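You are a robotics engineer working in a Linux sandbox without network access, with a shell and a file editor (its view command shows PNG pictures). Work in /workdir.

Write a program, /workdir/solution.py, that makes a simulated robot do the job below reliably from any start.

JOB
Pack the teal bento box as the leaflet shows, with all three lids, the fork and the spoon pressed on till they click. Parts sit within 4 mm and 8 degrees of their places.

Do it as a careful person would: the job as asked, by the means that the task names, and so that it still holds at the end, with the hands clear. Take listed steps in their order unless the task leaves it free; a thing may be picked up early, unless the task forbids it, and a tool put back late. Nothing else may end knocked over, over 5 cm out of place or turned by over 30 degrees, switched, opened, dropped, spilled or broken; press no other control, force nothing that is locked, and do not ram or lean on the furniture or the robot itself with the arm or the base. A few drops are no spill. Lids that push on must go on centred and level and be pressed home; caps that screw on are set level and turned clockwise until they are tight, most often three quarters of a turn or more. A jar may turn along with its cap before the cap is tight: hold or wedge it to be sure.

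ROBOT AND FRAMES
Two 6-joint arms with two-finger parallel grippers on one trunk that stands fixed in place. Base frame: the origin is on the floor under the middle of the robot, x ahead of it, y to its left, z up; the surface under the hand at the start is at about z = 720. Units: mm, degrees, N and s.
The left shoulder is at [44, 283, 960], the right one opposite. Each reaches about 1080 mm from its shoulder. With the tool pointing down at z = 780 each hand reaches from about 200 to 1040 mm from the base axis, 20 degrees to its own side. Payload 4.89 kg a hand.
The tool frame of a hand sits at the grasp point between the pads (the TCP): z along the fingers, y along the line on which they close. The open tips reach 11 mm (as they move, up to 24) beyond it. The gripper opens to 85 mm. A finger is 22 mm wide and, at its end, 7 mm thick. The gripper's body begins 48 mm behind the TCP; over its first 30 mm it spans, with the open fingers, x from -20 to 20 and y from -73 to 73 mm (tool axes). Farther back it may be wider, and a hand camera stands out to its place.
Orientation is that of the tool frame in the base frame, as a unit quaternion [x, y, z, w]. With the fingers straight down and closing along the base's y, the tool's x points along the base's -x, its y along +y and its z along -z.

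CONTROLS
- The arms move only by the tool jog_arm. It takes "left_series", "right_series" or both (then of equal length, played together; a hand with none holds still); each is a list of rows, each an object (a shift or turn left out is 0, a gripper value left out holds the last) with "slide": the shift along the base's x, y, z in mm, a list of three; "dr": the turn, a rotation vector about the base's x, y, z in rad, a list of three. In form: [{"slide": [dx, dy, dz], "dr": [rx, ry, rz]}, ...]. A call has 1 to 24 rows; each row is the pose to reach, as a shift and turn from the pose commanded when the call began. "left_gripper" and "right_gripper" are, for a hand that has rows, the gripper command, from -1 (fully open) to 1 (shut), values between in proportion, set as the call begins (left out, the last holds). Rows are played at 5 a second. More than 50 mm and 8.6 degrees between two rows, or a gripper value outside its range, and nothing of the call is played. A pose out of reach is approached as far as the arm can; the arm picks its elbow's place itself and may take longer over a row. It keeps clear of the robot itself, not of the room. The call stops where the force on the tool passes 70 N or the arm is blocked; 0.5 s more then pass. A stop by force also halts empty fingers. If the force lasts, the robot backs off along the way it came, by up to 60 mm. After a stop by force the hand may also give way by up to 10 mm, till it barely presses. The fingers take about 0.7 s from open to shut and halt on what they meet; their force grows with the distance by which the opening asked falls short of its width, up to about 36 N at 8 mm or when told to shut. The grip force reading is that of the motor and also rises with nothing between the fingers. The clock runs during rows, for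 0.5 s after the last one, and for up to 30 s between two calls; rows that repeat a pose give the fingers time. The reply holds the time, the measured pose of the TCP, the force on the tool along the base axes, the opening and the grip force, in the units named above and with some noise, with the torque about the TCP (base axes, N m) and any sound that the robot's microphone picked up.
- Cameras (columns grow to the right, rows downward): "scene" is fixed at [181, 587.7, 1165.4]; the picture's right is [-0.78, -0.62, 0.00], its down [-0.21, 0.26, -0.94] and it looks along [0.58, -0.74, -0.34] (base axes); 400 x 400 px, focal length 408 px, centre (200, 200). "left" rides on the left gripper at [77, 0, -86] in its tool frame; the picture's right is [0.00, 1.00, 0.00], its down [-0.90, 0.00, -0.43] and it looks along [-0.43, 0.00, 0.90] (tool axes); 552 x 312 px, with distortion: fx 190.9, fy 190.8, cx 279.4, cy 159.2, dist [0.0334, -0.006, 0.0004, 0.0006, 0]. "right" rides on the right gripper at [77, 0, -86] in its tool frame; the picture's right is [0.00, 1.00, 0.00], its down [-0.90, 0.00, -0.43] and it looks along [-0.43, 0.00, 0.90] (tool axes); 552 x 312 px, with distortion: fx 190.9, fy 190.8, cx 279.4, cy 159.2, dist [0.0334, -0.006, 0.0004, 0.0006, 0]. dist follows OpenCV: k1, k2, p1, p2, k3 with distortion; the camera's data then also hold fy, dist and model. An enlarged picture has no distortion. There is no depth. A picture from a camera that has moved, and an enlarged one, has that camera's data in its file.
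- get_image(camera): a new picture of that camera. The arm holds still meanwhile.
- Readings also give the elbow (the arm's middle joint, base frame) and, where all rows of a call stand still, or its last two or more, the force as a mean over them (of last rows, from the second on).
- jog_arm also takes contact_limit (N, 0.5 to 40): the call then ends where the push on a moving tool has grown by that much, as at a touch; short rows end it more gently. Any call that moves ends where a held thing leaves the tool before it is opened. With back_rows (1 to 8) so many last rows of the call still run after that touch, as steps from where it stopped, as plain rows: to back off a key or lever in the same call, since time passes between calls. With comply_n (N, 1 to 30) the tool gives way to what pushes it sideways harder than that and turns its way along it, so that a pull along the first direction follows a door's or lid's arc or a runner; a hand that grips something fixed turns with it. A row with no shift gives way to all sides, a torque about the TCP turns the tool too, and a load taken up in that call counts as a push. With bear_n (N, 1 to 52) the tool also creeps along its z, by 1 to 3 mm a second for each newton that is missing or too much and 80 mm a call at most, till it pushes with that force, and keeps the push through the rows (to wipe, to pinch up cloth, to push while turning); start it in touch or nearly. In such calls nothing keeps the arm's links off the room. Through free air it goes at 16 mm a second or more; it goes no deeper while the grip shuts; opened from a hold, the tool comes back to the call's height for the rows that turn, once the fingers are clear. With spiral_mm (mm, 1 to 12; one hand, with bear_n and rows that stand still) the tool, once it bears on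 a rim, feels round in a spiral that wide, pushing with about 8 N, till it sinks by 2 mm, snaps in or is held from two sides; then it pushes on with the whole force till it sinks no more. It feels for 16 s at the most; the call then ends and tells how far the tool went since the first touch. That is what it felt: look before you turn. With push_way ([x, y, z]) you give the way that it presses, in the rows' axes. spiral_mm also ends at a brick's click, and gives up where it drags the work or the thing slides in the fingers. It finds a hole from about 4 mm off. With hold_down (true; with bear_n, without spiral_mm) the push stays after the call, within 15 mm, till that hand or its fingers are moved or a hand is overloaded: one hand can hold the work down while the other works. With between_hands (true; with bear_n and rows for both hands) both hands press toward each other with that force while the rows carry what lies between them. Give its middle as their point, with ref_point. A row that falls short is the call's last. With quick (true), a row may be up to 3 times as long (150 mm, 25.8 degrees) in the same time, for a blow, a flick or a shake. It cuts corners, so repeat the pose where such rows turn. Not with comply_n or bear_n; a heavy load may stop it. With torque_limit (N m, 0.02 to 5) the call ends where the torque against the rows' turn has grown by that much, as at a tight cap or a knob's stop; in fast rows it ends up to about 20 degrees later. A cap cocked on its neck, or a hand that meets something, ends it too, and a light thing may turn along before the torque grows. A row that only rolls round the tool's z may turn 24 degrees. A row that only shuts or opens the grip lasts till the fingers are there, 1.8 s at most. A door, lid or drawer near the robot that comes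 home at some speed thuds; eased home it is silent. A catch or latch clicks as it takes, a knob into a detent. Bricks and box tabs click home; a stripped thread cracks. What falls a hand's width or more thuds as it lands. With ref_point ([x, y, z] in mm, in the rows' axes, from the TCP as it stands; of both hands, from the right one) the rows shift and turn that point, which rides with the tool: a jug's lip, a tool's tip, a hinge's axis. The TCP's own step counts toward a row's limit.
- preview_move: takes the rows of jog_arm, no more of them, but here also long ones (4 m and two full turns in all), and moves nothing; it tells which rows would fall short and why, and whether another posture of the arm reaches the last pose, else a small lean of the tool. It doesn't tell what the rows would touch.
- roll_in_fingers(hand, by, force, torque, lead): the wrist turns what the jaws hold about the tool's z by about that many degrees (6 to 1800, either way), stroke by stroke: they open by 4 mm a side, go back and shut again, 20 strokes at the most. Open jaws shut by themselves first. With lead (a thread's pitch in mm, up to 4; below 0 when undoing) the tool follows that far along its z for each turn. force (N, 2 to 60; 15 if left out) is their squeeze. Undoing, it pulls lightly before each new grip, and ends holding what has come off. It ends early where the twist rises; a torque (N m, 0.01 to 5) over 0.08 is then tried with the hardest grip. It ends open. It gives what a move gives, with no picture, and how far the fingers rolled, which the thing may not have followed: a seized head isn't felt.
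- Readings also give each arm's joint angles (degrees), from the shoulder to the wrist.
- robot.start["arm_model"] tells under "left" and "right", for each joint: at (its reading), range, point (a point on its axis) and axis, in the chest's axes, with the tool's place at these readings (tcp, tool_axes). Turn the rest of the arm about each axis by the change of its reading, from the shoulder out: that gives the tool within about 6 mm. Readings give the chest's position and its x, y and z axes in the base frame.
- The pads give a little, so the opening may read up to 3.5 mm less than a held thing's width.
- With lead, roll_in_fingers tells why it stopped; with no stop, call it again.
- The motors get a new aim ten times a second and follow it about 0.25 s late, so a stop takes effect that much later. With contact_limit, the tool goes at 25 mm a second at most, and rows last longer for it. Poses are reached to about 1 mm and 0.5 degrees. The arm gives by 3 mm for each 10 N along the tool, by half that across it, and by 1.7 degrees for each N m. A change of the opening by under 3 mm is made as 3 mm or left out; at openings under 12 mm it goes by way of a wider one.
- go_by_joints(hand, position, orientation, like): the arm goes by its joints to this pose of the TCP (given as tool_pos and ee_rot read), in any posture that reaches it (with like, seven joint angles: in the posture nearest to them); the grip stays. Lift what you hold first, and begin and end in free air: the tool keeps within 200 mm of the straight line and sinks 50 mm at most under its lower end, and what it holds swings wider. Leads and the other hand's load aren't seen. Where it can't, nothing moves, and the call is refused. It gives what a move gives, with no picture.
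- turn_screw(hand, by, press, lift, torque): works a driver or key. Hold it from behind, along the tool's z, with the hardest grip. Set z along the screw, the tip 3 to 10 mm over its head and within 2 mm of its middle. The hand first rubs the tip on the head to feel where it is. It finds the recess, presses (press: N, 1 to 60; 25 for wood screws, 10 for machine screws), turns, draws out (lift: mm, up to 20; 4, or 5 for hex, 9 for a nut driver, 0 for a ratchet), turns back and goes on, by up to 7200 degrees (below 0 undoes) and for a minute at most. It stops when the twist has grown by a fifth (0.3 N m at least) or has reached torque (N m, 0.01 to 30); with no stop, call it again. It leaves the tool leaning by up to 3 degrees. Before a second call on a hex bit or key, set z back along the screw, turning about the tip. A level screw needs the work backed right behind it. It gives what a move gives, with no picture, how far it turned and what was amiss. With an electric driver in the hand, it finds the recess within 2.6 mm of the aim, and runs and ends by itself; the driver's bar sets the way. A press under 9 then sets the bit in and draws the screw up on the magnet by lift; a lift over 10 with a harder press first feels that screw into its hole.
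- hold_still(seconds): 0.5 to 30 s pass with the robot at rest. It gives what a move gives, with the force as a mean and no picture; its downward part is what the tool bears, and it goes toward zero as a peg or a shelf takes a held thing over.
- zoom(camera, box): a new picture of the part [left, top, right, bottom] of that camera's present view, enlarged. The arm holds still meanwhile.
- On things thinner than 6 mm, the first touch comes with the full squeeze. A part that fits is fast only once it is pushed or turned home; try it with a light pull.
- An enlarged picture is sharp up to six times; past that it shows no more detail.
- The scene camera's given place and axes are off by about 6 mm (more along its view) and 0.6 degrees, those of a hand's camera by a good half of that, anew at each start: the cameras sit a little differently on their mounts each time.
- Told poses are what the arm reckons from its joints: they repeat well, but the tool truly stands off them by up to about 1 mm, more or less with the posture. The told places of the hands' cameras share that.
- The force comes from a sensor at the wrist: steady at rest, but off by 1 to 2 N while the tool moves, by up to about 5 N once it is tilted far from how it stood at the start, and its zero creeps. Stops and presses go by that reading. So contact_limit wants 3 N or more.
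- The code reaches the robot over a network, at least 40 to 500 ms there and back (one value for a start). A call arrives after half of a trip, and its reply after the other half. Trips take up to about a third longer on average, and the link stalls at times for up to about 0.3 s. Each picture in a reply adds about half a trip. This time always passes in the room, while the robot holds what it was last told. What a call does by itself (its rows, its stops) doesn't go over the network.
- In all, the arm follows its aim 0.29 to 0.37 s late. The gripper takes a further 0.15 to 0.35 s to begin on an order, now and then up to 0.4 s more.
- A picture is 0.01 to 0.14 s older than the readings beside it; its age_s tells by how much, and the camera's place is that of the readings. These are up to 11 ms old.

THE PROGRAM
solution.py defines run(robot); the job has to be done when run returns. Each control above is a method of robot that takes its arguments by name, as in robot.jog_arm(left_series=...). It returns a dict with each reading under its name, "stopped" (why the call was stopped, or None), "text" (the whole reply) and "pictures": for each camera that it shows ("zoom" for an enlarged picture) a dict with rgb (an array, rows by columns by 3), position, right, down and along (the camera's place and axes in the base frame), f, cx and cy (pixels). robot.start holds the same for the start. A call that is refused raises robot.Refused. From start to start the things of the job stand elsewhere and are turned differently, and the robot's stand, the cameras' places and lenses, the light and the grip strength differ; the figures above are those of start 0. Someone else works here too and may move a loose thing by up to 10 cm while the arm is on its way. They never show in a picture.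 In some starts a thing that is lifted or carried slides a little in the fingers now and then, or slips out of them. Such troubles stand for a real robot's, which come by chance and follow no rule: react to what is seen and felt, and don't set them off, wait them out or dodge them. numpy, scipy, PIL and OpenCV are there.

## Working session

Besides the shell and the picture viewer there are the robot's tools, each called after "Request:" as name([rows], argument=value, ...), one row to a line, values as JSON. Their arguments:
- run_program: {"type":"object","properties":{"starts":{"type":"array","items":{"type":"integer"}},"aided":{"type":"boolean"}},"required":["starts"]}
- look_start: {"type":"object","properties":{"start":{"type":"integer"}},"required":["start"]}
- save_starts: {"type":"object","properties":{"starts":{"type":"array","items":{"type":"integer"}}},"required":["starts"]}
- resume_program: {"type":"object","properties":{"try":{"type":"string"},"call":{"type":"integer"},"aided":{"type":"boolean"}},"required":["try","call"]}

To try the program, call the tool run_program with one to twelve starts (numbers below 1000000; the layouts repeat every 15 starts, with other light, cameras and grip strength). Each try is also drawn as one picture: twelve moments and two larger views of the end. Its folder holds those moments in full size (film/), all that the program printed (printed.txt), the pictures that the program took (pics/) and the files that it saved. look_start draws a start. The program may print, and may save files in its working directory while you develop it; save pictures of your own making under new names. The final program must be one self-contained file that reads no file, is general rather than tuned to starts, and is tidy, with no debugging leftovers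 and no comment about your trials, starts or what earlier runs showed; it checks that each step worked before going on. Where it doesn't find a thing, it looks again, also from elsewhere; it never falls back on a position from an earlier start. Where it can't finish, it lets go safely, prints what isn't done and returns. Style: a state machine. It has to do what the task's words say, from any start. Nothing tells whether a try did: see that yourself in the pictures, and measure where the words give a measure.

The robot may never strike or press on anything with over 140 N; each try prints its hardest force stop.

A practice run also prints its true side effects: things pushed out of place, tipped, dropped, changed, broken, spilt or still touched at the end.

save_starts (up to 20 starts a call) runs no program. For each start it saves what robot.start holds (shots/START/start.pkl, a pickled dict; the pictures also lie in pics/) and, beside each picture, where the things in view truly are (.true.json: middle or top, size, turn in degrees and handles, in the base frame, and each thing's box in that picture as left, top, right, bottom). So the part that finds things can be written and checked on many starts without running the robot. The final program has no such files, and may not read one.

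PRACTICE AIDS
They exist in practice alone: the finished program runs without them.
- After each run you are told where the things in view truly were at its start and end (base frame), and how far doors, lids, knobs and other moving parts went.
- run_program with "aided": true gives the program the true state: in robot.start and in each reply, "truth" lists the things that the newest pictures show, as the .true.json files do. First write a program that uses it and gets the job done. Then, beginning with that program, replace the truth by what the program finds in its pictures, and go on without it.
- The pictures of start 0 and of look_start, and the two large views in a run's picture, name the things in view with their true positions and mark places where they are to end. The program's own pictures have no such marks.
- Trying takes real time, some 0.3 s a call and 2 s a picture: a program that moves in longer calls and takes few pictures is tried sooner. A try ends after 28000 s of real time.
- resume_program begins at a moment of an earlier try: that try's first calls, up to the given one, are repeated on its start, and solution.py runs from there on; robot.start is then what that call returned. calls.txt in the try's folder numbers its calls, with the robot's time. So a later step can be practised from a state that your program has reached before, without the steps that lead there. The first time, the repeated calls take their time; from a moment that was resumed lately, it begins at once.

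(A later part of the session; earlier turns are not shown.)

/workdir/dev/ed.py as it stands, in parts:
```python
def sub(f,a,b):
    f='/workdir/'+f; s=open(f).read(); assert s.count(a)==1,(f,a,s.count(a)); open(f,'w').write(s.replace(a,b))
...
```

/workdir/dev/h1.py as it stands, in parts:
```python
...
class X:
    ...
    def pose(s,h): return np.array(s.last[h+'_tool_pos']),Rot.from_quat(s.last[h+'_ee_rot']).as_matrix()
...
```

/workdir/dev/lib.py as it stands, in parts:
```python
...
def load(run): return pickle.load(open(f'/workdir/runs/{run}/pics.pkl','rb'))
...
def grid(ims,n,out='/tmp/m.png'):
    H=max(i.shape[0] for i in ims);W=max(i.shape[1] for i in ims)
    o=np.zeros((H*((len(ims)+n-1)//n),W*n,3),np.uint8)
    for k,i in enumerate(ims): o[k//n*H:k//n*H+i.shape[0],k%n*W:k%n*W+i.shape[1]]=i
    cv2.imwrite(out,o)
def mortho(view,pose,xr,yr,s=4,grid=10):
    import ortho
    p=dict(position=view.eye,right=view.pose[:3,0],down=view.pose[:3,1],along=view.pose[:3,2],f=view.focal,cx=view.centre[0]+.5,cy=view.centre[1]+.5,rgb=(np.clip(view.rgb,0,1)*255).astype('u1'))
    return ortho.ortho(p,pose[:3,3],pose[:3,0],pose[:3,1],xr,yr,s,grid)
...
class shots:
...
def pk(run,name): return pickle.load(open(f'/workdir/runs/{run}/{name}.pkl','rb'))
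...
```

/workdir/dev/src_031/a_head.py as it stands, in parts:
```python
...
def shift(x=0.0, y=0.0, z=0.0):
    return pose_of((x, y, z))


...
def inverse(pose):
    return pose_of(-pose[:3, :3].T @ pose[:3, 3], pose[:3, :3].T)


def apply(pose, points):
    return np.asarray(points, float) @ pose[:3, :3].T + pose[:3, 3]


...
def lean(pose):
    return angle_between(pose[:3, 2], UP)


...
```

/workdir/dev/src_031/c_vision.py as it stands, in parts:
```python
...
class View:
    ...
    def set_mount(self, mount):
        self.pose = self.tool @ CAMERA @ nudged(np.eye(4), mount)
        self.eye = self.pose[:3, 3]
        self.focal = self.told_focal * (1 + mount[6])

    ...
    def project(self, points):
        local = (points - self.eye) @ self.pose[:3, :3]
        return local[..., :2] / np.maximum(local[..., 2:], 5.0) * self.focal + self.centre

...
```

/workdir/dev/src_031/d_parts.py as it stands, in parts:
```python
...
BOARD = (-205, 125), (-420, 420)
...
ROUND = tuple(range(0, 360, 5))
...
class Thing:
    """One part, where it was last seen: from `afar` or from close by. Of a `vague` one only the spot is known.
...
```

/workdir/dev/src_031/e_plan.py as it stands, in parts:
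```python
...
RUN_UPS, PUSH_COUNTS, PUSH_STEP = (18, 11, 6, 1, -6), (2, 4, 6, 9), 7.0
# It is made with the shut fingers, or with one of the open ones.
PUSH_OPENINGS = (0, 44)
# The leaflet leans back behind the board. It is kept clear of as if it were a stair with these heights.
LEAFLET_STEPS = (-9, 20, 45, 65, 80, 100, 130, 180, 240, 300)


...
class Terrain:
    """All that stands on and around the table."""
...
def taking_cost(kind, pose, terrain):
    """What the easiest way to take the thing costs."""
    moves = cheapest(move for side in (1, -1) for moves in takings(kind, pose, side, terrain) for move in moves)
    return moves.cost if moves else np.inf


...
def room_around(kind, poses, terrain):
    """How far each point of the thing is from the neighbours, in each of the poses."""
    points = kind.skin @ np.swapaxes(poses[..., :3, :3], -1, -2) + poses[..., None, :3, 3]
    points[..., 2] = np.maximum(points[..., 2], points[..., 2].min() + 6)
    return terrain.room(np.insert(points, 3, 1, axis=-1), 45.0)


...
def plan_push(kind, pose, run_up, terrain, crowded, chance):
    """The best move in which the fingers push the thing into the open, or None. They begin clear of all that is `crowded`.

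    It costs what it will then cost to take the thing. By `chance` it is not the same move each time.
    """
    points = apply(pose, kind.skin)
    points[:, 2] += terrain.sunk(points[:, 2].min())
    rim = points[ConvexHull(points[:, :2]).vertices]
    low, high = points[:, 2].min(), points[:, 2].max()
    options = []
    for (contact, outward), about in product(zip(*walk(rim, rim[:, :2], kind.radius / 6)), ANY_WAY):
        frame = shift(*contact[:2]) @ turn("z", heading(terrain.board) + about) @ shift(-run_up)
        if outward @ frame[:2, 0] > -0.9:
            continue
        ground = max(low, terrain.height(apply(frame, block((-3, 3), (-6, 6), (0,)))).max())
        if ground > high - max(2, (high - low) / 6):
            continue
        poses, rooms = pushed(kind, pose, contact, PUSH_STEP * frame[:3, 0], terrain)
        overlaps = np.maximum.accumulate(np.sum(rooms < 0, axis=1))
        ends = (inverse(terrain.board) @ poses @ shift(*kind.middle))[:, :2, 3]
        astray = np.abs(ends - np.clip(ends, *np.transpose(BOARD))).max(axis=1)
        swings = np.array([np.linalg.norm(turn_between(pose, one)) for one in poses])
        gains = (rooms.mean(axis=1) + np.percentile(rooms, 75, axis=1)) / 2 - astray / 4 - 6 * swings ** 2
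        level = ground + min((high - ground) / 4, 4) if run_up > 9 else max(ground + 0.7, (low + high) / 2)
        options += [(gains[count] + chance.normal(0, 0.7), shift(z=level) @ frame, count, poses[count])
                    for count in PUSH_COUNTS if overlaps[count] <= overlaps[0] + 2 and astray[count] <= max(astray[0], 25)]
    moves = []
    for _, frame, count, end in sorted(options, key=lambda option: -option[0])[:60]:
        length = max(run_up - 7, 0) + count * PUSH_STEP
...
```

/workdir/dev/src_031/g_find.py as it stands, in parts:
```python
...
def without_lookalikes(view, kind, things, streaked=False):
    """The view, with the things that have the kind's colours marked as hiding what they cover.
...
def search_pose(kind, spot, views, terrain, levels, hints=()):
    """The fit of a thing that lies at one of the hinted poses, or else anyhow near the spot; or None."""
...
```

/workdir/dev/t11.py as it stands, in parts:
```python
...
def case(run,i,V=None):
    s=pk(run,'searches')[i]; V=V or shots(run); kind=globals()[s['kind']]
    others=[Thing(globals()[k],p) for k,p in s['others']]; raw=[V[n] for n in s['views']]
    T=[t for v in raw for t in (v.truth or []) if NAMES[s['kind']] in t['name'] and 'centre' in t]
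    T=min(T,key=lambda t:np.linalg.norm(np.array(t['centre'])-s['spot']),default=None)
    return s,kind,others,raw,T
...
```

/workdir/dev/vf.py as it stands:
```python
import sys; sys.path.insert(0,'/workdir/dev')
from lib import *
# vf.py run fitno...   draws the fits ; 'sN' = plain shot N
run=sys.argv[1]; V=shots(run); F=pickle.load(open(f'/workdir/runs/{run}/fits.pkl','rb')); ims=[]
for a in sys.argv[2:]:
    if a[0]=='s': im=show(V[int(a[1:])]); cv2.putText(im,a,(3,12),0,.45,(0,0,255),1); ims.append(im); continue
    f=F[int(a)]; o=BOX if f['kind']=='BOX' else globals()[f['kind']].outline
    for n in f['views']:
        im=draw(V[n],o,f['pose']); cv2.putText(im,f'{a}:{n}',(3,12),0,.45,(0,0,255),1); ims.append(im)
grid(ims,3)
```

```bash
cd /workdir; sed -n 330,699p src/h_task.py
```

```text
    def plan(self):
        """Picks the part, the hand and the grasp. A part that cannot go to its place is first brought into the open."""
        step, wanted = self.step, self.wanted()
        place = self.home_of(step) @ shift(z=step.short)
        moves = {thing: plan_move(thing.kind, thing.pose, place, self.terrain(thing))
                 for thing in wanted if thing.kind is step.kind}
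        if not any(moves.values()):
            moves = {thing: plan_aside(thing.kind, thing.pose, self.terrain(thing)) for thing in wanted
                     if self.over_box(thing) or room_around(thing.kind, thing.pose, self.terrain(thing)).min() < 40}
        self.move = cheapest(moves.values())
        if self.move:
            self.thing = next(thing for thing in moves if moves[thing] is self.move)
        easy = self.move and self.move.room > 1.5 and not step.fumbles
        if self.thing.afar and not (easy and self.move.cost < HARD):
            return self.examine
        return self.begin(self.thing, self.move) if easy else self.make_room

    def sight(self):
        """Measures the part from close by."""
        thing, move = self.thing, self.move
        views = self.look_over(thing.pose @ move.grasp, apply(thing.pose, 1.2 * thing.kind.shell), self.terrain(),
                               jaw_opening(move.width + 36))
        terrain = self.terrain(thing)
        found = measure(thing.kind, thing.pose, views, terrain, self.levels())
        if not believable(thing.kind, found, views, terrain):
            self.things.remove(thing)
            return self.survey
        if wrong_way_up(thing.kind, found.pose, views):
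            return self.examine
        before, thing.pose, thing.afar = thing.pose @ move.grasp, found.pose, False
        cost, room = rate_poses(move.side, np.array([before, thing.pose @ move.grasp]), move.width + TAKING_GAP, terrain)
        move.room, self.examined = room[1], thing
        return self.grasp if cost[1] < cost[0] + 6 else self.choose

    def grasp(self):
        hand, thing, move = self.hand, self.thing, self.move
        tool, opening = thing.pose @ move.grasp, jaw_opening(move.width + TAKING_GAP + move.room)
        self.examined, self.inspected, self.step.clicked = None, False, False
        if not (hand.come_down(tool, self.terrain(), opening, move.sink) and hand.take(thing, move)):
            self.step.fumbles += 1
            raise Blocked("the fingers did not get hold of the " + thing.kind.name)
        if self.over_box(thing):
            hand.rise(70)
        return self.carry

    def carry(self):
        """Brings the part over its place, and measures both it and what it goes onto."""
        hand, thing, move, held = self.hand, self.thing, self.move, self.hand.held
        terrain = self.terrain(thing)
        for side in (0, 1):
            view, = self.look_over(move.place @ inverse(held.pose), apply(move.place, 1.3 * thing.kind.shell), terrain, sides=(side,))
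            found = measure_held(thing.kind, held.pose, move.width, view, self.others_than(thing))
            if found.match > (0.5 if side else 0.7):
                held.pose = found.pose
                break
        if found.match < 0.3 and not hand.grips(thing.kind, move.width):
            raise Blocked("the " + thing.kind.name + " is no longer in the hand")
        if move.onward:
            return self.hand_over
        base = self.step.base and self.step.base.thing
        if base and base.kind is not BIG_LID and not move.staged:
            for solid in thing.kind.solids:
                view.hide(apply(view.tool @ held.pose, solid), 2.0)
            found = fit(base.kind.outline, base.pose, [view], (1, 1, 0, 0, 0, 0.3), 2.4, self.terrain(thing, base))
            if found.match > 0.6 and found.shown > 0.2:
                move.place, base.pose = found.pose @ inverse(base.pose) @ move.place, found.pose
        as_held = [replace(move, cost=0, grasp=inverse(held.pose))]
        setting = plan_setting(as_held, [move.place], terrain) or plan_setting(as_held, alike(thing.kind, [move.place]), terrain)
        slip = move.grasp @ held.pose
        if setting is None and (np.linalg.norm(apply(slip, thing.kind.middle) - thing.kind.middle) > 6 or lean(slip) > 8):
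            self.setbacks += 3
            raise Blocked("the " + thing.kind.name + " has slid too far in the fingers")
        self.move = setting or move
        return self.set_down

    def set_down(self):
        """Lowers the part into its seat."""
        hand, step, kind, staged = self.hand, self.step, self.thing.kind, self.move.staged
        terrain = self.terrain(self.thing)
        tool, shifts = self.move.place @ inverse(hand.held.pose), self.retry_shifts()
        along, across = shifts[0 if staged else step.misses % len(shifts)]
        tool = shift(*(along * np.cross(tool[:3, 1], UP) + across * tool[:3, 1])[:2]) @ tool
        hand.travel(hand.above(tool, terrain, hand.width), terrain)
        if kind is DIVIDER and not staged:
            tool = self.thread_in(tool)
        elif hand.feel_to(shift(z=3 if staged else 3 + step.entry - step.short) @ tool) > (8 if staged else 3):
            raise self.miss("met something on its way down")
        gently = staged or kind.give or kind is PICK
        high = hand.push_down(tool, 5 if gently else 8, not gently)
        if high > min(0.75 * (step.entry - step.short), 4 if kind is PICK else np.inf) and not (staged or hand.heard_click):
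            raise self.miss("did not enter its seat")
        return self.release

    def miss(self, how):
        """Counts a miss. A divider may have swung in the fingers then, which the camera, seeing it edge on, cannot tell."""
        self.step.misses += not self.move.staged
        self.misses += len(RETRY_SHIFTS) if self.thing.kind is DIVIDER else 1
        return Blocked("the " + self.thing.kind.name + " " + how)

    def thread_in(self, tool):
        """A divider is nearly as long as the box is wide: it passes the rim askew and is then turned square."""
        hand, held, free, length = self.hand, self.hand.held.pose, self.hand.force, self.move.place[:3, 0]
        square = shift(z=RIM - FLOOR - 4) @ tool
        askew = max((square @ held @ turn("z", about) @ inverse(held) for about in (22, -22)),
                    key=lambda pose: min(spare_reach(hand.side, pose), ROLL_LIMIT - abs(roll_of(hand.side, pose))))
        hand.slide(shift(z=9) @ askew)
        if hand.feel_to(askew) > 3:
            raise self.miss("met something on its way down")
        hand.play(rows_between(askew, square, 9) + [square])
        push = (hand.force - free) @ length
        return shift(*(0.7 * np.sign(push) * (abs(push) > 1.5) * length)) @ shift(*(hand.pose - square)[:2, 3]) @ tool

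    def release(self):
        hand, thing = self.hand, self.thing
        thing.pose = hand.pose @ hand.held.pose
        room = rate_poses(hand.side, hand.pose[None], self.move.width + LEAVING_GAP, self.terrain(thing))[1][0]
        hand.let_go(jaw_opening(self.move.width + LEAVING_GAP + max(room, 0)))
        hand.rise(HOVER)
        return self.check

    def check(self):
        """Measures the part where it was let go."""
        hand, thing = self.hand, self.thing
        views = self.look_over(shift(z=-HOVER) @ hand.pose, apply(thing.pose, 1.2 * thing.kind.shell), self.terrain(),
                               jaw_opening(thing.kind.rests[0].holds[0].width + 36), (0, 1))
        levels = self.levels() if self.move and self.move.staged else [self.home_of(self.step)[2, 3]]
        found = measure(thing.kind, thing.pose, views, self.terrain(thing), levels)
        if not believable(thing.kind, found, views, self.terrain(thing)):
            thing.vague = True
            return self.examine
        thing.pose, self.examined = found.pose, thing
        return self.judge

    def judge(self):
        """Decides from the part's measured pose whether it is home, is to be pressed or is to be taken up again."""
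        thing, step = self.thing, self.step
        if thing.kind is not step.kind:
            return self.choose
        aside, high, turned = self.errors_of(thing, step)
        if thing.kind is BIG_LID and step.clicked and abs(high) < 3.5 and turned < 45 and lean(thing.pose) < 3:
            self.box_stands_at(thing.pose @ inverse(step.offset))
            aside = turned = 0
        if step.clicks and step.clicked:
            home = aside < 8 and abs(high) < 6 and turned < 10
        else:
            home = math.hypot(aside, high) < 3.2 and high < 2.5 and turned < 5
            home &= not step.clicks or (self.presses == 2 and step.tries > 4)
        if home:
            step.thing, thing.packed = thing, True
            self.upset |= aside > 1.5 and not (step.base or self.inspected)
        elif step.spot and self.presses < 2 and aside < 3 and -4 < high < step.entry + 2 and turned < 10:
            return self.press
        elif self.over_box(thing):
            self.upset = not self.inspected
        return self.choose

    def press(self):
        """Presses the part home with the shut fingers."""
        thing, step = self.thing, self.step
        depth = max(self.errors_of(thing, step)[1], 0)
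        for side in (self.hand.side, -self.hand.side):
            self.use(side)
            tool = plan_press(apply(thing.pose, step.spot) - depth * UP, side, self.terrain(thing))
            if tool is not None:
                hand, self.presses, self.inspected = self.hand, self.presses + 1, False
                self.move = self.examined = None
                hand.travel(hand.above(shift(z=depth) @ tool, self.terrain(), 0), self.terrain(), 0)
                hand.feel_to(shift(z=depth + 3) @ tool)
                thing.pose = shift(z=np.clip(hand.push_down(tool, step.force), 0, depth) - depth) @ thing.pose
                hand.rise(HOVER)
                return self.check
        return self.choose

    # Putting things right

    def hand_over(self):
        """The other hand takes the part over, coming in along its own fingers."""
        giver, taker, thing, move = self.hand, self.hands[-self.hand.side], self.thing, self.move
        terrain, opening = self.terrain(thing), jaw_opening(move.onward.width + PASSING_GAP)
        giver.travel(move.place @ inverse(giver.held.pose), terrain)
        thing.pose = giver.pose @ giver.held.pose
        self.reckon_for(taker)
        try:
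            tool = thing.pose @ move.onward.grasp
            taker.travel(tool @ shift(z=-100), terrain, opening)
            taker.slide(tool @ shift(z=-30))
            taken = taker.feel_to(tool) < 3 and taker.take(thing, move.onward, 3.5)
        finally:
            if taker.held:
                self.move, idle, opening = move.onward, giver, jaw_opening(move.width + PASSING_GAP)
            else:
                self.reckon_for(giver)
                idle = taker
            idle.let_go(opening)
            idle.slide(idle.pose @ shift(z=-100))
            self.park(idle)
        if not taken:
            raise Blocked("the other hand did not get hold of the " + thing.kind.name)
        return self.carry

    def make_room(self):
        """Frees a part that is hard to get at: the box or the neighbours in its way are moved, or it is pushed."""
        thing, step = self.thing, self.step
        easier = min(taking_cost(thing.kind, thing.pose, self.terrain(thing)) - 3, HARD)
        if thing in self.beside_box(self.box, 45):
            places = [shift(*way) @ self.hand.board for far in SLIDES for way in circle(far, 0, 8)]
            costs = [self.cost_with_box_at(place, thing) if self.clear_for_box(place) else np.inf for place in places]
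            for index in np.argsort(costs + np.repeat(SLIDES, 8) / 8):
                if costs[index] < easier and self.plan_box(places[index]):
                    return self.slide_box
        blocking = self.in_the_way(easier)
        push = None if blocking else self.next_push()
        if push and push.cost < easier and step.pushes < 2 + step.fumbles:
            self.move = push
            return self.push
        for other in blocking or ([] if self.move else self.neighbours(25)):
            move = other.shifts < 2 and plan_aside(other.kind, other.pose, self.terrain(other))
            if move:
                self.unpack(other)
                other.shifts += 1
                return self.begin(other, move)
        push = self.next_push() if blocking else push
        if self.move and not (push and step.fumbles > 2 + 2 * step.pushes):
            return self.begin(thing, self.move)
        self.move, thing.vague = push, push is None
        return self.push if push else self.survey

    def next_push(self):
        """A push for the part, or None. If pushes fail, they begin ever nearer to it, and last on it unless it would dent."""
        thing, terrain, best = self.thing, self.terrain(self.thing), None
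        for run_up in np.roll(RUN_UPS, -max(self.step.pushes - 1, 0)):
            crowded = self.terrain() if run_up > 5 or thing.kind is WRAP else terrain
            best = cheapest([best, plan_push(thing.kind, thing.pose, run_up, terrain, crowded, self.chance)])
            if best and best.cost < np.inf:
                break
        return best

    def neighbours(self, reach):
        """The things within reach of the part that can be moved, the nearest first."""
        thing = self.thing
        fast = [step.base.thing for step in self.steps if step.base and step.thing]
        fast += [step.thing for step in self.steps if step.clicks or step.kind is DIVIDER]
        gaps = {other: cdist(apply(thing.pose, thing.kind.skin), apply(other.pose, other.kind.skin)).min()
                for other in self.others_than(thing) if other not in fast and (self.over_box(thing) or not other.packed)}
        return sorted((other for other in gaps if gaps[other] < reach), key=gaps.get)

    def in_the_way(self, easier):
        """The neighbours without which it costs less than `easier` to take the part."""
        def cost_without(others):
            return taking_cost(self.thing.kind, self.thing.pose, self.terrain(self.thing, *others))

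        near = self.neighbours(60)
        for other in near[::-1]:
            rest = [one for one in near if one is not other]
            near = rest if cost_without(rest) < easier else near
        return near if cost_without(near) < easier else []

    def beside_box(self, place, reach):
        """The loose things outside the box that it would come within reach of at the place."""
        return [thing for thing in self.things if not thing.packed and not self.over_box(thing) and np.any(np.all(
            np.abs(apply(inverse(place) @ thing.pose, thing.kind.skin)[:, :2]) < OPEN_BOX.points[:, :2].max(axis=0) + reach, axis=1))]

    def cost_with_box_at(self, place, thing):
        others = [Thing(other.kind, place @ inverse(self.box) @ other.pose) if other.packed else other
                  for other in self.things if other is not thing]
        return taking_cost(thing.kind, thing.pose, Terrain(self.hand.board, place, others))

    def clear_for_box(self, place):
        """Whether the box would stay on the board at the place, and meet no loose thing or fixture there."""
        x, y, _ = apply(inverse(self.hand.board), place[:3, 3])
        return self.slides < MOST_SLIDES and -50 < x < 42 and abs(y) < 90 and not self.beside_box(place, 5)

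    def plan_box(self, place):
        """Plans the move that slides the box to the place; tells whether there is one."""
        top = self.box_top()
        terrain = Terrain(self.hand.board, shift(z=-RIM) @ self.box, [thing for thing in self.things if thing is not top])
        move = self.clear_for_box(place) and plan_slide(top, place @ inverse(self.box) @ top.pose, terrain)
        self.move = move or self.move
        return bool(move)

    def slide_box(self):
        """Takes the box by a wall or by its lid's handle and slides it along the board."""
        self.use(self.move.side)
        hand, move, top = self.hand, self.move, self.box_top()
        opening = jaw_opening(move.width + TAKING_GAP + move.room)
        self.slides, self.examined = self.slides + 1, None
        for thing in self.beside_box(self.box, 6):
            thing.vague = True
        try:
            if hand.come_down(top.pose @ move.grasp, self.terrain(), opening) and hand.take(top, move):
                start = hand.pose
                hand.slide(move.place @ inverse(top.pose) @ start, 4.0, contact_limit=20)
                self.box_stands_at(hand.pose @ inverse(start) @ self.box)
        finally:
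            hand.let_go(opening)
        hand.rise(HOVER)
        return self.inspect

    def push(self):
        """Comes down beside the part, or as far down its edge as the fingers get, and pushes it along."""
        self.use(self.move.side)
        hand, thing, move, terrain = self.hand, self.thing, self.move, self.terrain()
        tool, way = thing.pose @ move.grasp, (move.place - thing.pose)[:3, 3]
        self.step.pushes += 1
        self.examined, self.inspected, self.upset, thing.vague = None, False, True, True
        hand.travel(hand.above(tool, terrain, move.width), terrain, move.width)
        if hand.feel_to(shift(z=-move.sink) @ tool) < 2 + move.sink + move.room:
            start = hand.pose
            hand.play(rows_between(start, shift(*way) @ start, 12), contact_limit=8)
            thing.pose = shift(*(0.6 * distance(start, hand.pose) * unit(way))) @ thing.pose
            hand.slide(shift(*(-3 * unit(way))) @ hand.pose)
        hand.rise(HOVER)
        return self.examine

    def put_aside(self):
        """Brings the held part to a free spot, so that it can be taken anew."""
        hand, kind, terrain = self.hand, self.thing.kind, self.terrain(self.thing)
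        as_held = [replace(self.move, cost=0, grasp=inverse(hand.held.pose), staged=True, onward=None)]
        for pose in [rest.pose for rest in kind.rests] + [hand.pose @ hand.held.pose]:
            spots = staging_places(kind, pose, terrain)
            move = spots and plan_setting(as_held, alike(kind, spots), terrain)
            if move:
                self.move = move
                return self.carry
        hand.feel_to(shift(z=-120) @ hand.pose)
        return self.release

    def still_held(self):
        """Whether the hand has its part. A soft one is pinched too lightly to be felt for sure, so it is looked for."""
        hand, held = self.hand, self.hand.held
        if held is None or hand.grips(held.kind, self.move.width):
            return held is not None
        if not held.kind.give:
            return False
        view = hand.look_at(apply(hand.pose, hand.load))
        return measure_held(held.kind, held.pose, self.move.width, view, self.others_than(self.thing)).match > 0.55

    def recover(self):
        """Draws the hand back. What it still holds is tried again; else the table is surveyed anew."""
        if not all(hand.mount.any() for hand in self.hands.values()):
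            return self.seek_box if self.troubles < 8 else None
        self.upset = True
        if self.hands[-self.hand.side].held:
            self.hand.rise(HOVER)
            self.use(-self.hand.side)
        hand = self.hand
        hand.play([hand.pose] * 2)
        self.setbacks += 1
        if hand.held and self.setbacks > MOST_SETBACKS + 4:
            hand.feel_to(shift(z=-120) @ hand.pose)
            return self.release
        hand.rise(HOVER / 2 if hand.held else HOVER)
        if self.still_held():
            hopeful = self.misses < len(self.retry_shifts()) and self.setbacks < MOST_SETBACKS and self.troubles < MOST_TROUBLES
            return self.put_aside if not hopeful else self.realign if self.misses and not self.move.staged else self.carry
        if hand.held:
            hand.let_go(jaw_opening(self.move.width + TAKING_GAP + 4))
        if self.thing in self.things and not self.thing.packed:
            self.things.remove(self.thing)
        return self.survey if self.troubles < MOST_TROUBLES else self.finish

    def finish(self):
        for hand in self.hands.values():
            self.park(hand)
        return None


def run(robot):
    Packer(robot).run()
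```

```bash
cd /workdir; python dev/vf.py 032_start239 s146 s147 s151 s153 2>&1 | tail -3; cat dev/leaf2.py | head -40; cat dev/t13.py | head -60
```

```text
import sys; sys.path.insert(0,'/workdir/dev')
from lib import *
for run in sys.argv[1:]:
    V=shots(run); S=pickle.load(open(f'/workdir/runs/{run}/states.pkl','rb')); B=S[1]['board']
    M={v.hand:None for v in V}
    raw=pickle.load(open(f'/workdir/runs/{run}/shots.pkl','rb'))
    for s in raw[:25]:
        if s['mount'].any(): M[s['hand']]=s['mount']
    V=V[:19]
    for v in V: v.set_mount(M[v.hand])
    sift=cv2.SIFT_create(); K=[sift.detectAndCompute(cv2.cvtColor((np.clip(v.rgb,0,1)*255).astype('u1'),cv2.COLOR_RGB2GRAY),(v.clear>0).astype('u1')) for v in V]
    P=[]
    for i in range(len(V)):
        for j in range(i):
            if np.linalg.norm(V[i].eye-V[j].eye)<80: continue
            for m,n in cv2.BFMatcher().knnMatch(K[i][1],K[j][1],k=2):
                if m.distance<.7*n.distance:
                    x,e=tri([V[i],V[j]],[K[i][0][m.queryIdx].pt,K[j][0][m.trainIdx].pt])
                    x=apply(inverse(B),x)
                    if max(e)<0.8 and 130<x[0]<400 and x[2]>-15: P.append(x)
    P=np.array(P); w=np.ones(len(P))
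    for _ in range(30):
        A=np.c_[np.ones(len(P)),P[:,2],P[:,1]]; c=np.linalg.lstsq(A*w[:,None],P[:,0]*w,rcond=None)[0]; r=A@c-P[:,0]; w=1/np.sqrt(1+(r/2)**2)
    g=abs(r)<3; print(run,len(P),g.sum(),'x=%.1f+%.3f z+%.3f y'%tuple(c),P[g].min(0),P[g].max(0))
import sys,time,os; sys.path.insert(0,'/workdir/dev')
from t11 import *
class R: start={'pictures':{n:dict(rgb=np.zeros((312,552,3))) for n in('left','right')},**{n+k:v for n in('left','right') for k,v in dict(_ee_rot=[0,1,0,0],_tool_pos=[0,0,0],_grip_width=85,_contact_force=[0,0,0],_grasp_force=0).items()}}
def packer(st):
    P=Packer(R); P.box=st['box']
    for h in P.hands.values(): h.board=st['board']
    P.things=[Thing(globals()[k],p,v,q) for k,p,v,q in st['things']]; P.use=lambda side:None
    for s in P.steps:
        if s.base is None or s.base.thing:
            s.thing=next((t for t in P.things if t.packed and t.kind is s.kind and distance(t.pose,P.home_of(s))<40),None)
    P.step=P.next_step(); return P
import lib; ENDS=[]; _tc=lib.taking_cost
def _tc2(k,p,t): c=_tc(k,p,t); ENDS.append((c,p)); return c
lib.taking_cost=_tc2
def go(P,tag,n=7):
    out=[]; t0=time.time()
    for _ in range(n):
        nxt=P.choose()
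        if nxt==P.plan: nxt=nxt()
        if nxt==P.make_room: ENDS.clear(); nxt=nxt()
        m=P.move; th=P.thing
        if nxt==P.push:
            end=next(p for c,p in ENDS[1:] if c==m.cost); out.append('push %s -> %s %.0fdeg c%.0f t%.0f'%((m.place-th.pose)[:2,3].round(),(apply(end,th.kind.middle)-th.middle)[:2].round(),np.degrees(turn_between(th.pose,end)[2]),m.cost,lean(th.pose@m.grasp@DOWN))); th.pose=end; P.step.pushes+=1
        elif nxt==P.slide_box:
            top=P.box_top(); out.append('SLIDE %s c%.0f at %s t%.0f'%((m.place-top.pose)[:2,3].round(),m.cost,m.grasp[:3,3].round(),tilt_of(top.pose@m.grasp))); P.box_stands_at(m.place@inverse(top.pose)@P.box)
        elif nxt in(P.sight,P.grasp):
            out.append('%s%s c%.0f w%.0f r%.1f t%.0f/%.0f%s'%(th.kind.name[:6],' PASS' if m.onward else ' staged(%.0f)'%lean(m.place)*m.staged,m.cost,m.width,m.room,lean(th.pose@m.grasp@DOWN),lean(m.place@m.grasp@DOWN),''))
            if not m.staged: out.append('OK'); break
            th.pose=levelled(th.kind,m.place,P.levels())
        else: out.append(nxt.__name__); break
    print(tag,'%.0fs'%(time.time()-t0),' | '.join(out),flush=True)
if __name__=='__main__':
  for a in sys.argv[1:]:
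    run,i=a.split(':'); run=run if '_' in run else '026_start'+run; s,kind,others,raw,T=case(run,int(i))
    st=[x for x in pk(run,'states') if x['call']<=s['call']][-1]; P=packer(dict(st,board=s['board'],box=s['box']))
    views=[without_lookalikes(v,kind,others,True) for v in raw]
    r=search_pose(kind,s['spot'],views,Terrain(s['board'],s['box'],others),s['levels'],s['hints'])
    P.things=[t for t in P.things if not t.vague and (t.kind is not kind or np.linalg.norm(t.middle-T['centre'])>30)]+[Thing(kind,r.pose)]; P.inspected=True; P.thing=P.things[-1]
    for o in P.things[:-1]:
        if not o.packed and np.linalg.norm(o.middle-P.thing.middle)<kind.radius+35: a0=o.middle; P.follow(o,raw); print('  follow',o.kind.name,o.middle-a0)
    for q in P.steps: q.pushes=2*('nopush' in os.environ)
    go(P,'%s %s e%.1f lean %.0f/%.0f m%.2f'%(a,kind.name,np.linalg.norm(P.things[-1].middle-T['centre']),lean(r.pose),T['tilt'],r.match))
```

View /workdir/runs/032_start239/film.png

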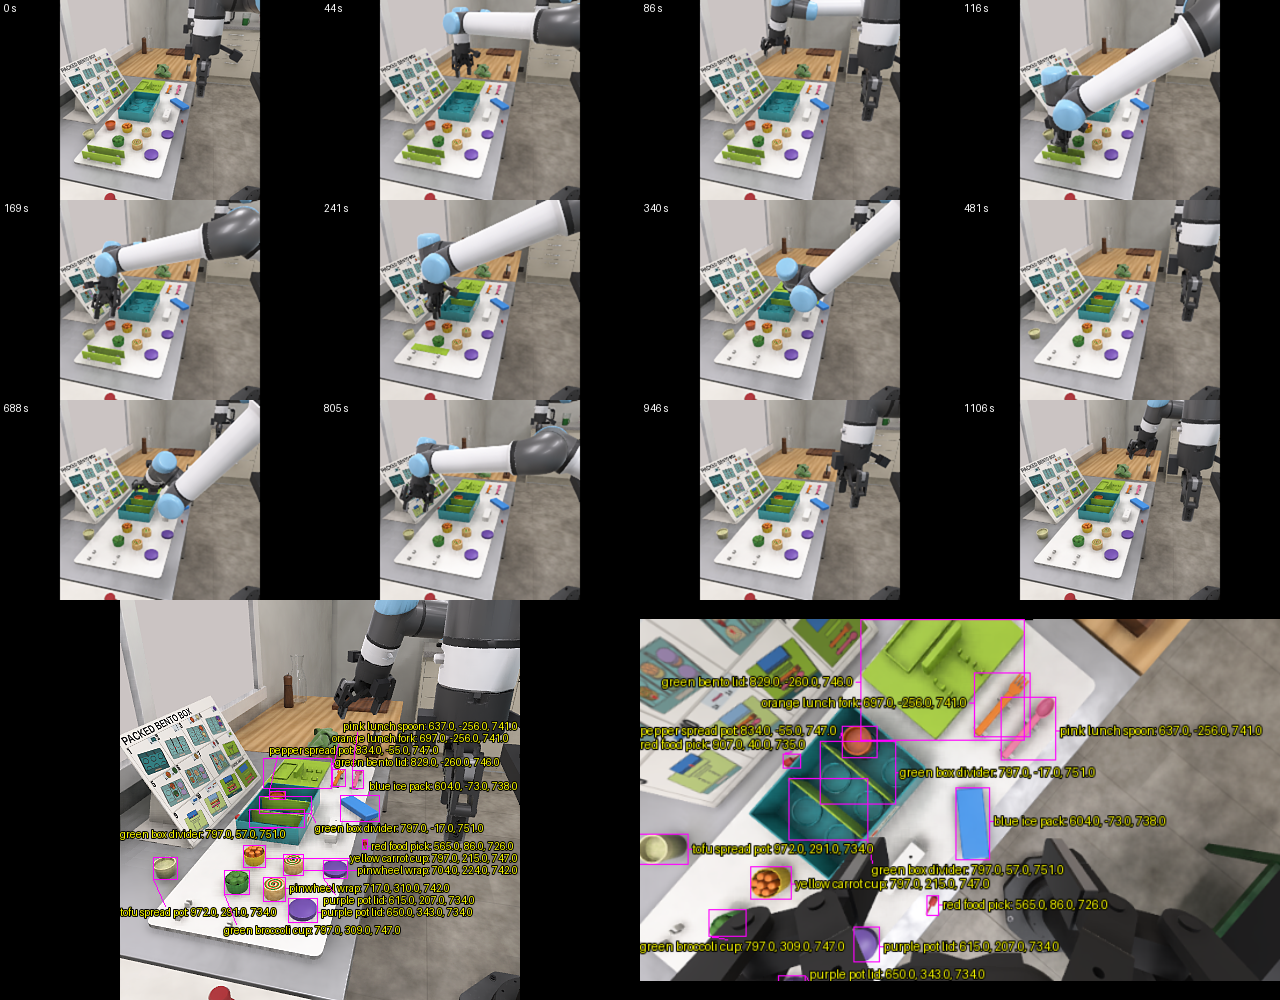

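```bash
cd /workdir; python dev/leaf2.py $(cd runs; ls -d 031_start*) 032_start239 032_start255 032_start256 032_start257 2>&1 | cut -c1-150
```

```text
031_start243 331 258 x=163.9+0.575 z+-0.109 y [ 159.69 -211.67   -6.54] [241.84 147.59 142.76]
031_start244 591 426 x=171.9+0.569 z+-0.114 y [ 161.27 -200.1    -2.3 ] [248.7  189.94 116.91]
031_start245 433 325 x=197.9+0.560 z+0.138 y [ 169.21 -240.25   -4.59] [251.43 123.33  89.49]
031_start246 391 322 x=189.9+0.580 z+0.014 y [ 189.75 -196.23   -5.28] [262.07 201.67 122.82]
031_start247 346 220 x=184.3+0.586 z+0.046 y [ 184.26 -129.09    2.48] [261.96 239.42 117.11]
031_start248 388 344 x=169.9+0.574 z+-0.026 y [ 172.08 -180.92    4.2 ] [249.14 215.38 134.39]
031_start249 662 590 x=186.9+0.565 z+-0.077 y [ 171.26 -161.22   -2.85] [260.02 215.15 125.39]
031_start250 191 145 x=190.4+0.599 z+0.116 y [ 182.53 -149.46    0.04] [252.16 208.19 106.8 ]
031_start251 269 177 x=198.1+0.574 z+0.092 y [ 185.91 -206.48   -2.89] [256.15 140.22  98.06]
031_start252 251 206 x=198.3+0.560 z+0.055 y [ 195.86 -153.03    2.9 ] [262.48 221.77 114.37]
031_start253 294 232 x=177.2+0.598 z+-0.078 y [ 170.67 -151.76    3.27] [244.93 221.   125.48]
031_start254 342 188 x=162.6+0.410 z+0.025 y [ 159.31 -211.74   -5.82] [197.69 159.93  95.87]
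032_start239 448 388 x=160.6+0.551 z+0.026 y [ 162.18 -190.67   -3.09] [207.11 169.08  88.37]
032_start255 370 290 x=175.6+0.580 z+-0.157 y [ 158.23 -197.63   -2.92] [253.73 184.51 126.62]
032_start256 426 256 x=169.8+0.520 z+-0.045 y [ 165.17 -147.41    1.42] [233.9  218.05 128.99]
032_start257 340 262 x=179.9+0.563 z+-0.001 y [ 179.77 -262.06   -1.2 ] [246.82  99.56 115.71]
```

```bash
cd /workdir; grep -E "=====|!!|INJECT|PUSH|SLIDE|examined" runs/032_start257/log.txt | cut -c1-150 | tail -30; echo;  grep -E "=====|!!|INJECT|PUSH|SLIDE|examined" runs/032_start238/log.txt | cut -c1-150 | sed -n 1,30p
```

```text
 831 ===== front wrap try 3 R cost 12.0 staged  w 42 room 14.0 tilt 12 42 [732.1 -36.8 785.3]
 847 ===== front wrap try 4 L cost 3.9   w 42 room 14.0 tilt 0 0 [650.7 125.9 742.8]
 861 ===== back wrap's pick try 1 L cost 13.9   w 12.7 room 14.0 tilt 56 34 [706.8 319.8 735.8]
 889   examined pick judge [ 778.5 -164.9  735.7] lean 90 TRUE red food pick [778.0, -166.0, 735.0] 88 107.0
 889 ===== front wrap's pick try 2 R cost 25.1 staged  w 35 room 5.9 tilt 8 1 [ 778.5 -164.9  735.7]
 904 ===== front wrap's pick try 3 R cost 11.6   w 12.7 room 14.0 tilt 56 34 [620.2 118.8 735.7]
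 908   INJECT pick f 0.64 [721.   66.3 808.3] box [-74.6  96.1  78.9]
 909   !! Blocked('injected: the held thing left the tool')
 937   examined pick judge [730.6  47.3 739.6] lean 90 TRUE red food pick [730.0, 46.0, 739.0] 88 168.0
 947 ===== front wrap's pick try 5 R cost 4.3 staged  w 42 room 5.6 tilt 0 0 [759.1  44.8 746.1]
 966   PUSH pick R cost 7.2 way [27.1 -7.2  0. ] from [730.2  47.  739.8] tilt 34
 980   examined pick judge [730.7  46.3 739.5] lean 90 TRUE red food pick [730.0, 45.0, 739.0] 88 166.0
 988   PUSH pick R cost 7.5 way [27.  -7.3  0. ] from [730.7  46.3 739.5] tilt 34
1004   examined pick judge [730.8  45.5 739.6] lean 90 TRUE red food pick [730.0, 44.0, 739.0] 88 166.0
1012   PUSH pick R cost 7.8 way [27.  -7.3  0. ] from [730.8  45.5 739.6] tilt 34
1028   examined pick judge [735.2  44.4 740.2] lean 69 TRUE red food pick [735.0, 44.0, 740.0] 69 134.0
1036   PUSH pick L cost 1.8 way [ 24.2 -14.    0. ] from [735.2  44.4 740.2] tilt 20
1050   examined pick judge [735.3  44.4 740.7] lean 69 TRUE red food pick [735.0, 44.0, 740.0] 69 134.0
1058   PUSH pick L cost 3.5 way [ 24.2 -14.    0. ] from [735.3  44.4 740.7] tilt 14
1072   examined pick judge [736.5  38.9 739.2] lean 90 TRUE red food pick [736.0, 38.0, 739.0] 88 141.0
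1080   PUSH pick R cost 6.5 way [24.3 14.   0. ] from [736.5  38.9 739.2] tilt 14
1096   examined pick judge [736.5  38.9 739.2] lean 90 TRUE red food pick [736.0, 38.0, 739.0] 88 141.0
1104   PUSH pick R cost 21.9 way [-17.7  17.7   0. ] from [736.5  38.9 739.2] tilt 14
1120   examined pick judge [735.3  38.3 739.4] lean 90 TRUE red food pick [735.0, 37.0, 739.0] 88 157.0
1128   PUSH pick R cost 5.8 way [ 40.6 -10.9   0. ] from [735.3  38.3 739.4] tilt 29
1144   examined pick judge [736.6  37.7 739.3] lean 90 TRUE red food pick [736.0, 37.0, 739.0] 88 134.0
1152   PUSH pick R cost 9.7 way [ 19.8 -19.8   0. ] from [736.6  37.7 739.3] tilt 32
1170   examined pick judge [740.   28.5 738.8] lean 90 TRUE red food pick [740.0, 28.0, 739.0] 88 -85.0
1178   PUSH pick R cost 28.0 way [ 7.3 27.   0. ] from [740.   28.5 738.8] tilt 25
1194   examined pick judge [739.7  31.8 739.3] lean 90 TRUE red food pick [739.0, 31.0, 739.0] 88 99.0

  46 ===== right divider try 1 L cost 3.9   w 3 room 12.0 tilt 13 16 [820.  265.1 747.7]
  54   INJECT divider f 0.10 [816.1 265.3 806.8] box [ 16.9 395.5  77.3]
  55   !! Blocked('injected: the held thing left the tool')
  84   examined divider judge [817.4 264.5 747.5] lean 0 TRUE green box divider [818.0, 265.0, 747.0] 0 -89.0
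  95 ===== right divider try 3 L cost 4.0   w 3 room 12.2 tilt 16 16 [821.3 230.7 744.8]
 115 ===== left divider try 1 L cost 2.8   w 3 room 14.0 tilt 8 8 [817.4 264.5 747.5]
 123   INJECT divider f 0.47 [807.  105.7 807.2] box [  9.  235.8  77.7]
 124   !! Blocked('injected: the held thing left the tool')
 155   examined divider judge [807.1  60.9 738.8] lean 60 TRUE green box divider [808.0, 61.0, 738.0] 64 -95.0
 166 ===== left divider try 3 L cost 22.7  PASS w3 w 36 room 14.0 tilt 0 30 [807.1  60.9 738.8]
 170   !! Blocked('stopped in row 3 (left hand): the held thing left the tool; the commanded pose is now the measured one')
 200   examined divider judge [807.6  60.3 739.1] lean 60 TRUE green box divider [808.0, 61.0, 738.0] 63 -95.0
 211 ===== left divider try 5 L cost 22.6  PASS w3 w 36 room 14.0 tilt 0 30 [807.6  60.3 739.1]
 215   !! Blocked('the fingers did not get hold of the divider')
 244   examined divider judge [808.8  58.1 739.3] lean 59 TRUE green box divider [809.0, 59.0, 738.0] 63 -95.0
 255 ===== left divider try 7 L cost 22.6  PASS w3 w 36 room 14.0 tilt 0 30 [808.8  58.1 739.3]
 259   !! Blocked('the fingers did not get hold of the divider')
 287   examined divider judge [808.9  57.2 739.5] lean 58 TRUE green box divider [809.0, 58.0, 738.0] 62 -95.0
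 297 ===== left divider try 9 R cost 23.1  PASS w3 w 36 room 14.0 tilt 0 29 [808.1  57.3 738.9]
 302   !! Blocked('the fingers did not get hold of the divider')
 331   examined divider judge [809.   55.6 739.1] lean 59 TRUE green box divider [810.0, 56.0, 738.0] 63 -96.0
 341   PUSH divider L cost 13.5 way [-13.7  51.2   0. ] from [808.3  55.7 738.5] tilt 33
 355   examined divider judge [810.1  71.7 731. ] lean 90 TRUE green box divider [811.0, 72.0, 730.0] 90 -22.0
 366 ===== left divider try 12 L cost 12.9  PASS w3 w 36 room 14.0 tilt 8 44 [810.1  71.7 731. ]
 396 ===== pepper pot try 1 R cost 8.8   w 47 room 14.0 tilt 23 24 [907.3  61.5 744.6]
 417 ===== tofu pot try 1 L cost 8.0   w 47 room 11.0 tilt 5 8 [935.  176.9 734.3]
 421 ===== tofu pot try 2 L cost 9.9 staged  w 47 room 10.4 tilt 6 24 [931.3 178.5 741.4]
 438 ===== tofu pot try 3 R cost 4.9   w 47 room 14.0 tilt 0 0 [652.3  99.6 743. ]
 442   INJECT tofu pot f 0.41 [685.    6.  802.2] box [-111.9  136.    73.3]
 443   !! Blocked('injected: the held thing left the tool')
```

```bash
cd /workdir; python - <<'E'
import sys; sys.path.insert(0,'/workdir/dev')
from ed import *
sub('src/e_plan.py','''    low, high = points[:, 2].min(), points[:, 2].max()
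    options = []
''','''    low, high = points[:, 2].min(), points[:, 2].max()
    (front, back), sides = BOARD
    field = np.transpose([(front + ROLLING_WAY * (kind.turns is ROUND and lean(pose) > 45), back), sides])
    options = []
''')
sub('src/e_plan.py',"np.clip(ends, *np.transpose(BOARD))","np.clip(ends, *field)")
sub('src/e_plan.py','''PUSH_OPENINGS = (0, 44)
''','''PUSH_OPENINGS = (0, 44)
# A thing that may roll on is pushed no nearer than this to the board's front, for the table ends just beyond.
ROLLING_WAY = 70.0
''')
E
dev/build.sh; cat > /tmp/t.py <<'E'
import sys; sys.path.insert(0,'/workdir/dev')
from t13 import *
import lib
run='032_start239'; s,kind,others,raw,T=case(run,9)
st=[x for x in pk(run,'states') if x['call']<=s['call']][-1]
r=search_pose(kind,s['spot'],[without_lookalikes(v,kind,others,True) for v in raw],Terrain(s['board'],s['box'],others),s['levels'],s['hints'])
ter=Terrain(s['board'],s['box'],others); cr=Terrain(s['board'],s['box'],others+[Thing(kind,r.pose)])
print(apply(inverse(s['board']),r.pose[:3,3]), taking_cost(kind,r.pose,ter), (room_around(kind,r.pose,ter)<0).sum(), len(kind.skin))
_ps=lib.plan_stroke; n=[0,0]
def ps(f,l,t,c):
    o=_ps(f,l,t,c); n[0]+=1; n[1]+=bool(o); return o
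lib.plan_stroke=ps
for ru in RUN_UPS:
    n[:]=0,0; m=lib.plan_push(kind,r.pose,ru,ter,cr if ru>5 else ter,np.random.default_rng(0)); print(ru,n,m and m.cost)
E
python /tmp/t.py; python dev/t13.py 032_start261:8 032_start261:7
```

```text
2536 solution.py
[175.21 271.18  -9.  ] inf 47 160
18 [6, 0] None
11 [9, 0] None
6 [9, 0] None
1 [13, 0] None
-6 [17, 0] None
032_start261:8 pick e0.5 lean 90/88 m0.97 105s push [  0. -53.] -> [0. 0.] 0deg cinf t14 | push [  0. -25.] -> [0. 0.] 0deg cinf t14 | push [  0. -46.] -> [0. 0.] 0deg cinf t14 | push [  0. -28.] -> [0. 0.] 0deg cinf t25 | push [  0. -28.] -> [0. 0.] 0deg cinf t8 | push [  0. -28.] -> [0. 0.] 0deg cinf t8 | push [  0. -53.] -> [0. 0.] 0deg cinf t14
032_start261:7 pick e0.6 lean 90/88 m0.99 6s pick staged(90) c25 w35 r5.6 t16/2 | pick c12 w13 r14.0 t56/34 | OK
```

```bash
cd /workdir; cat dev/ortho.py | head -30; sed -n 1,40p dev/lib.py
```

```text
import numpy as np,cv2
def ortho(p,o,ex,ey,xr,yr,s=3,grid=10,mount=None):
    u,v=np.meshgrid(np.arange(xr[0],xr[1],1/s),np.arange(yr[0],yr[1],1/s))
    P=np.array(o)+u[...,None]*np.array(ex)+v[...,None]*np.array(ey)-p['position']
    z=P@p['along']
    im=cv2.remap(np.ascontiguousarray(p['rgb'][...,::-1]),(P@p['right']/z*p['f']+p['cx']-.5).astype('f4'),(P@p['down']/z*p['f']+p['cy']-.5).astype('f4'),cv2.INTER_CUBIC)
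    if grid:
        ov=im.copy()
        for x in range(int(np.ceil(xr[0]/grid))*grid,int(xr[1]),grid):
            c=int(round((x-xr[0])*s)); ov[:,c]=(0,0,255) if x else (0,255,255)
            if x%(2*grid)==0: cv2.putText(im,str(x),(c-8,10),0,.35,(255,0,0),1);cv2.putText(ov,str(x),(c-8,10),0,.35,(255,0,0),1)
        for y in range(int(np.ceil(yr[0]/grid))*grid,int(yr[1]),grid):
            c=int(round((y-yr[0])*s)); ov[c,:]=(0,0,255) if y else (0,255,255)
            if y%(2*grid)==0: cv2.putText(im,str(y),(0,c+3),0,.35,(255,0,0),1);cv2.putText(ov,str(y),(0,c+3),0,.35,(255,0,0),1)
        im=cv2.addWeighted(im,.7,ov,.3,0)
    return im
import pickle,sys,numpy as np,cv2
np.set_printoptions(precision=2,suppress=True,linewidth=160)
import glob
for _f in sorted(glob.glob('/workdir/src/[a-y]_*.py')): exec(compile(open(_f).read(),_f,'exec'))
def load(run): return pickle.load(open(f'/workdir/runs/{run}/pics.pkl','rb'))
def draw(view,outline,pose,reach=2,s=1):
    im=(np.clip(view.rgb,0,1)*255).astype('u1')[...,::-1].copy()
    im[view.clear<1]=im[view.clear<1]//2+np.array([60,0,60],'u1')
    im=cv2.resize(im,None,fx=s,fy=s)
    sp,_,_=outline_points(outline,pose,view)
    for u in view.project(apply(pose,sp)): cv2.circle(im,tuple(int(round((a+.5)*s-.5)) for a in u),0,(255,255,255),1+(s>1))
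    e=find_edges(outline,pose,view,reach)
    for u in e['pixels']: cv2.circle(im,tuple(int(round((a+.5)*s-.5)) for a in u),0,(0,0,0),1)
    return im
def grid(ims,n,out='/tmp/m.png'):
    H=max(i.shape[0] for i in ims);W=max(i.shape[1] for i in ims)
    o=np.zeros((H*((len(ims)+n-1)//n),W*n,3),np.uint8)
    for k,i in enumerate(ims): o[k//n*H:k//n*H+i.shape[0],k%n*W:k%n*W+i.shape[1]]=i
    cv2.imwrite(out,o)
def mortho(view,pose,xr,yr,s=4,grid=10):
    import ortho
    p=dict(position=view.eye,right=view.pose[:3,0],down=view.pose[:3,1],along=view.pose[:3,2],f=view.focal,cx=view.centre[0]+.5,cy=view.centre[1]+.5,rgb=(np.clip(view.rgb,0,1)*255).astype('u1'))
    return ortho.ortho(p,pose[:3,3],pose[:3,0],pose[:3,1],xr,yr,s,grid)
def shapefit(mk,shape0,sspread,pose0,pspread,views,mount=None,reaches=(10,6,3,1.5,1,1),mspread=None):
    """fit shape params + pose (+ mount); outline points are re-linearised via the shape's numeric derivative"""
    ns=len(shape0); x=np.r_[np.zeros(6),shape0,mount if mount is not None else []]
    prior=np.r_[np.zeros(6),shape0,np.zeros(6) if mount is not None else []]
    sp=np.r_[pspread,sspread,([4,4,4,.01,.01,.01] if mspread is None else mspread) if mount is not None else []]
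    for reach in reaches:
        if mount is not None:
            for v in views: v.set_mount(x[-6:])
        o=mk(*x[6:6+ns]); pose=nudged(pose0,x[:6])
        E=[find_edges(o,pose,v,reach) for v in views]
        V0=np.vstack(list(o.bodies)+list(o.loops)); D=[]
        for k in range(ns):
            y=x[6:6+ns].copy(); y[k]+=1e-3; o2=mk(*y); D.append((np.vstack(list(o2.bodies)+list(o2.loops))-V0)/1e-3)
        DE=[]
        for e in E:
            d=np.linalg.norm(e['spots'][:,None]-V0,axis=2)
            # on a segment between two vertices: find the pair
```

```bash
cd /workdir; cat > /tmp/t.py <<'E'
import sys; sys.path.insert(0,'/workdir/dev')
from lib import *
ims=[]
for run in ['032_start261','032_start239','031_start243','031_start247','031_start250','031_start253']:
    V=shots(run); S=pickle.load(open(f'/workdir/runs/{run}/states.pkl','rb')); B=S[1]['board']
    raw=pickle.load(open(f'/workdir/runs/{run}/shots.pkl','rb')); M={}
    for s in raw[:25]:
        if s['mount'].any(): M[s['hand']]=s['mount']
    t=apply(B,(-200,110,0)); v=min(V[11:19],key=lambda v:np.linalg.norm(v.project(t[None])[0]-v.centre)); v.set_mount(M[v.hand])
    ims.append(mortho(v,B@shift(z=-9),(-320,-150),(40,180),2,10))
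grid(ims,3)
E
python /tmp/t.py
```

```text
(no output)
```

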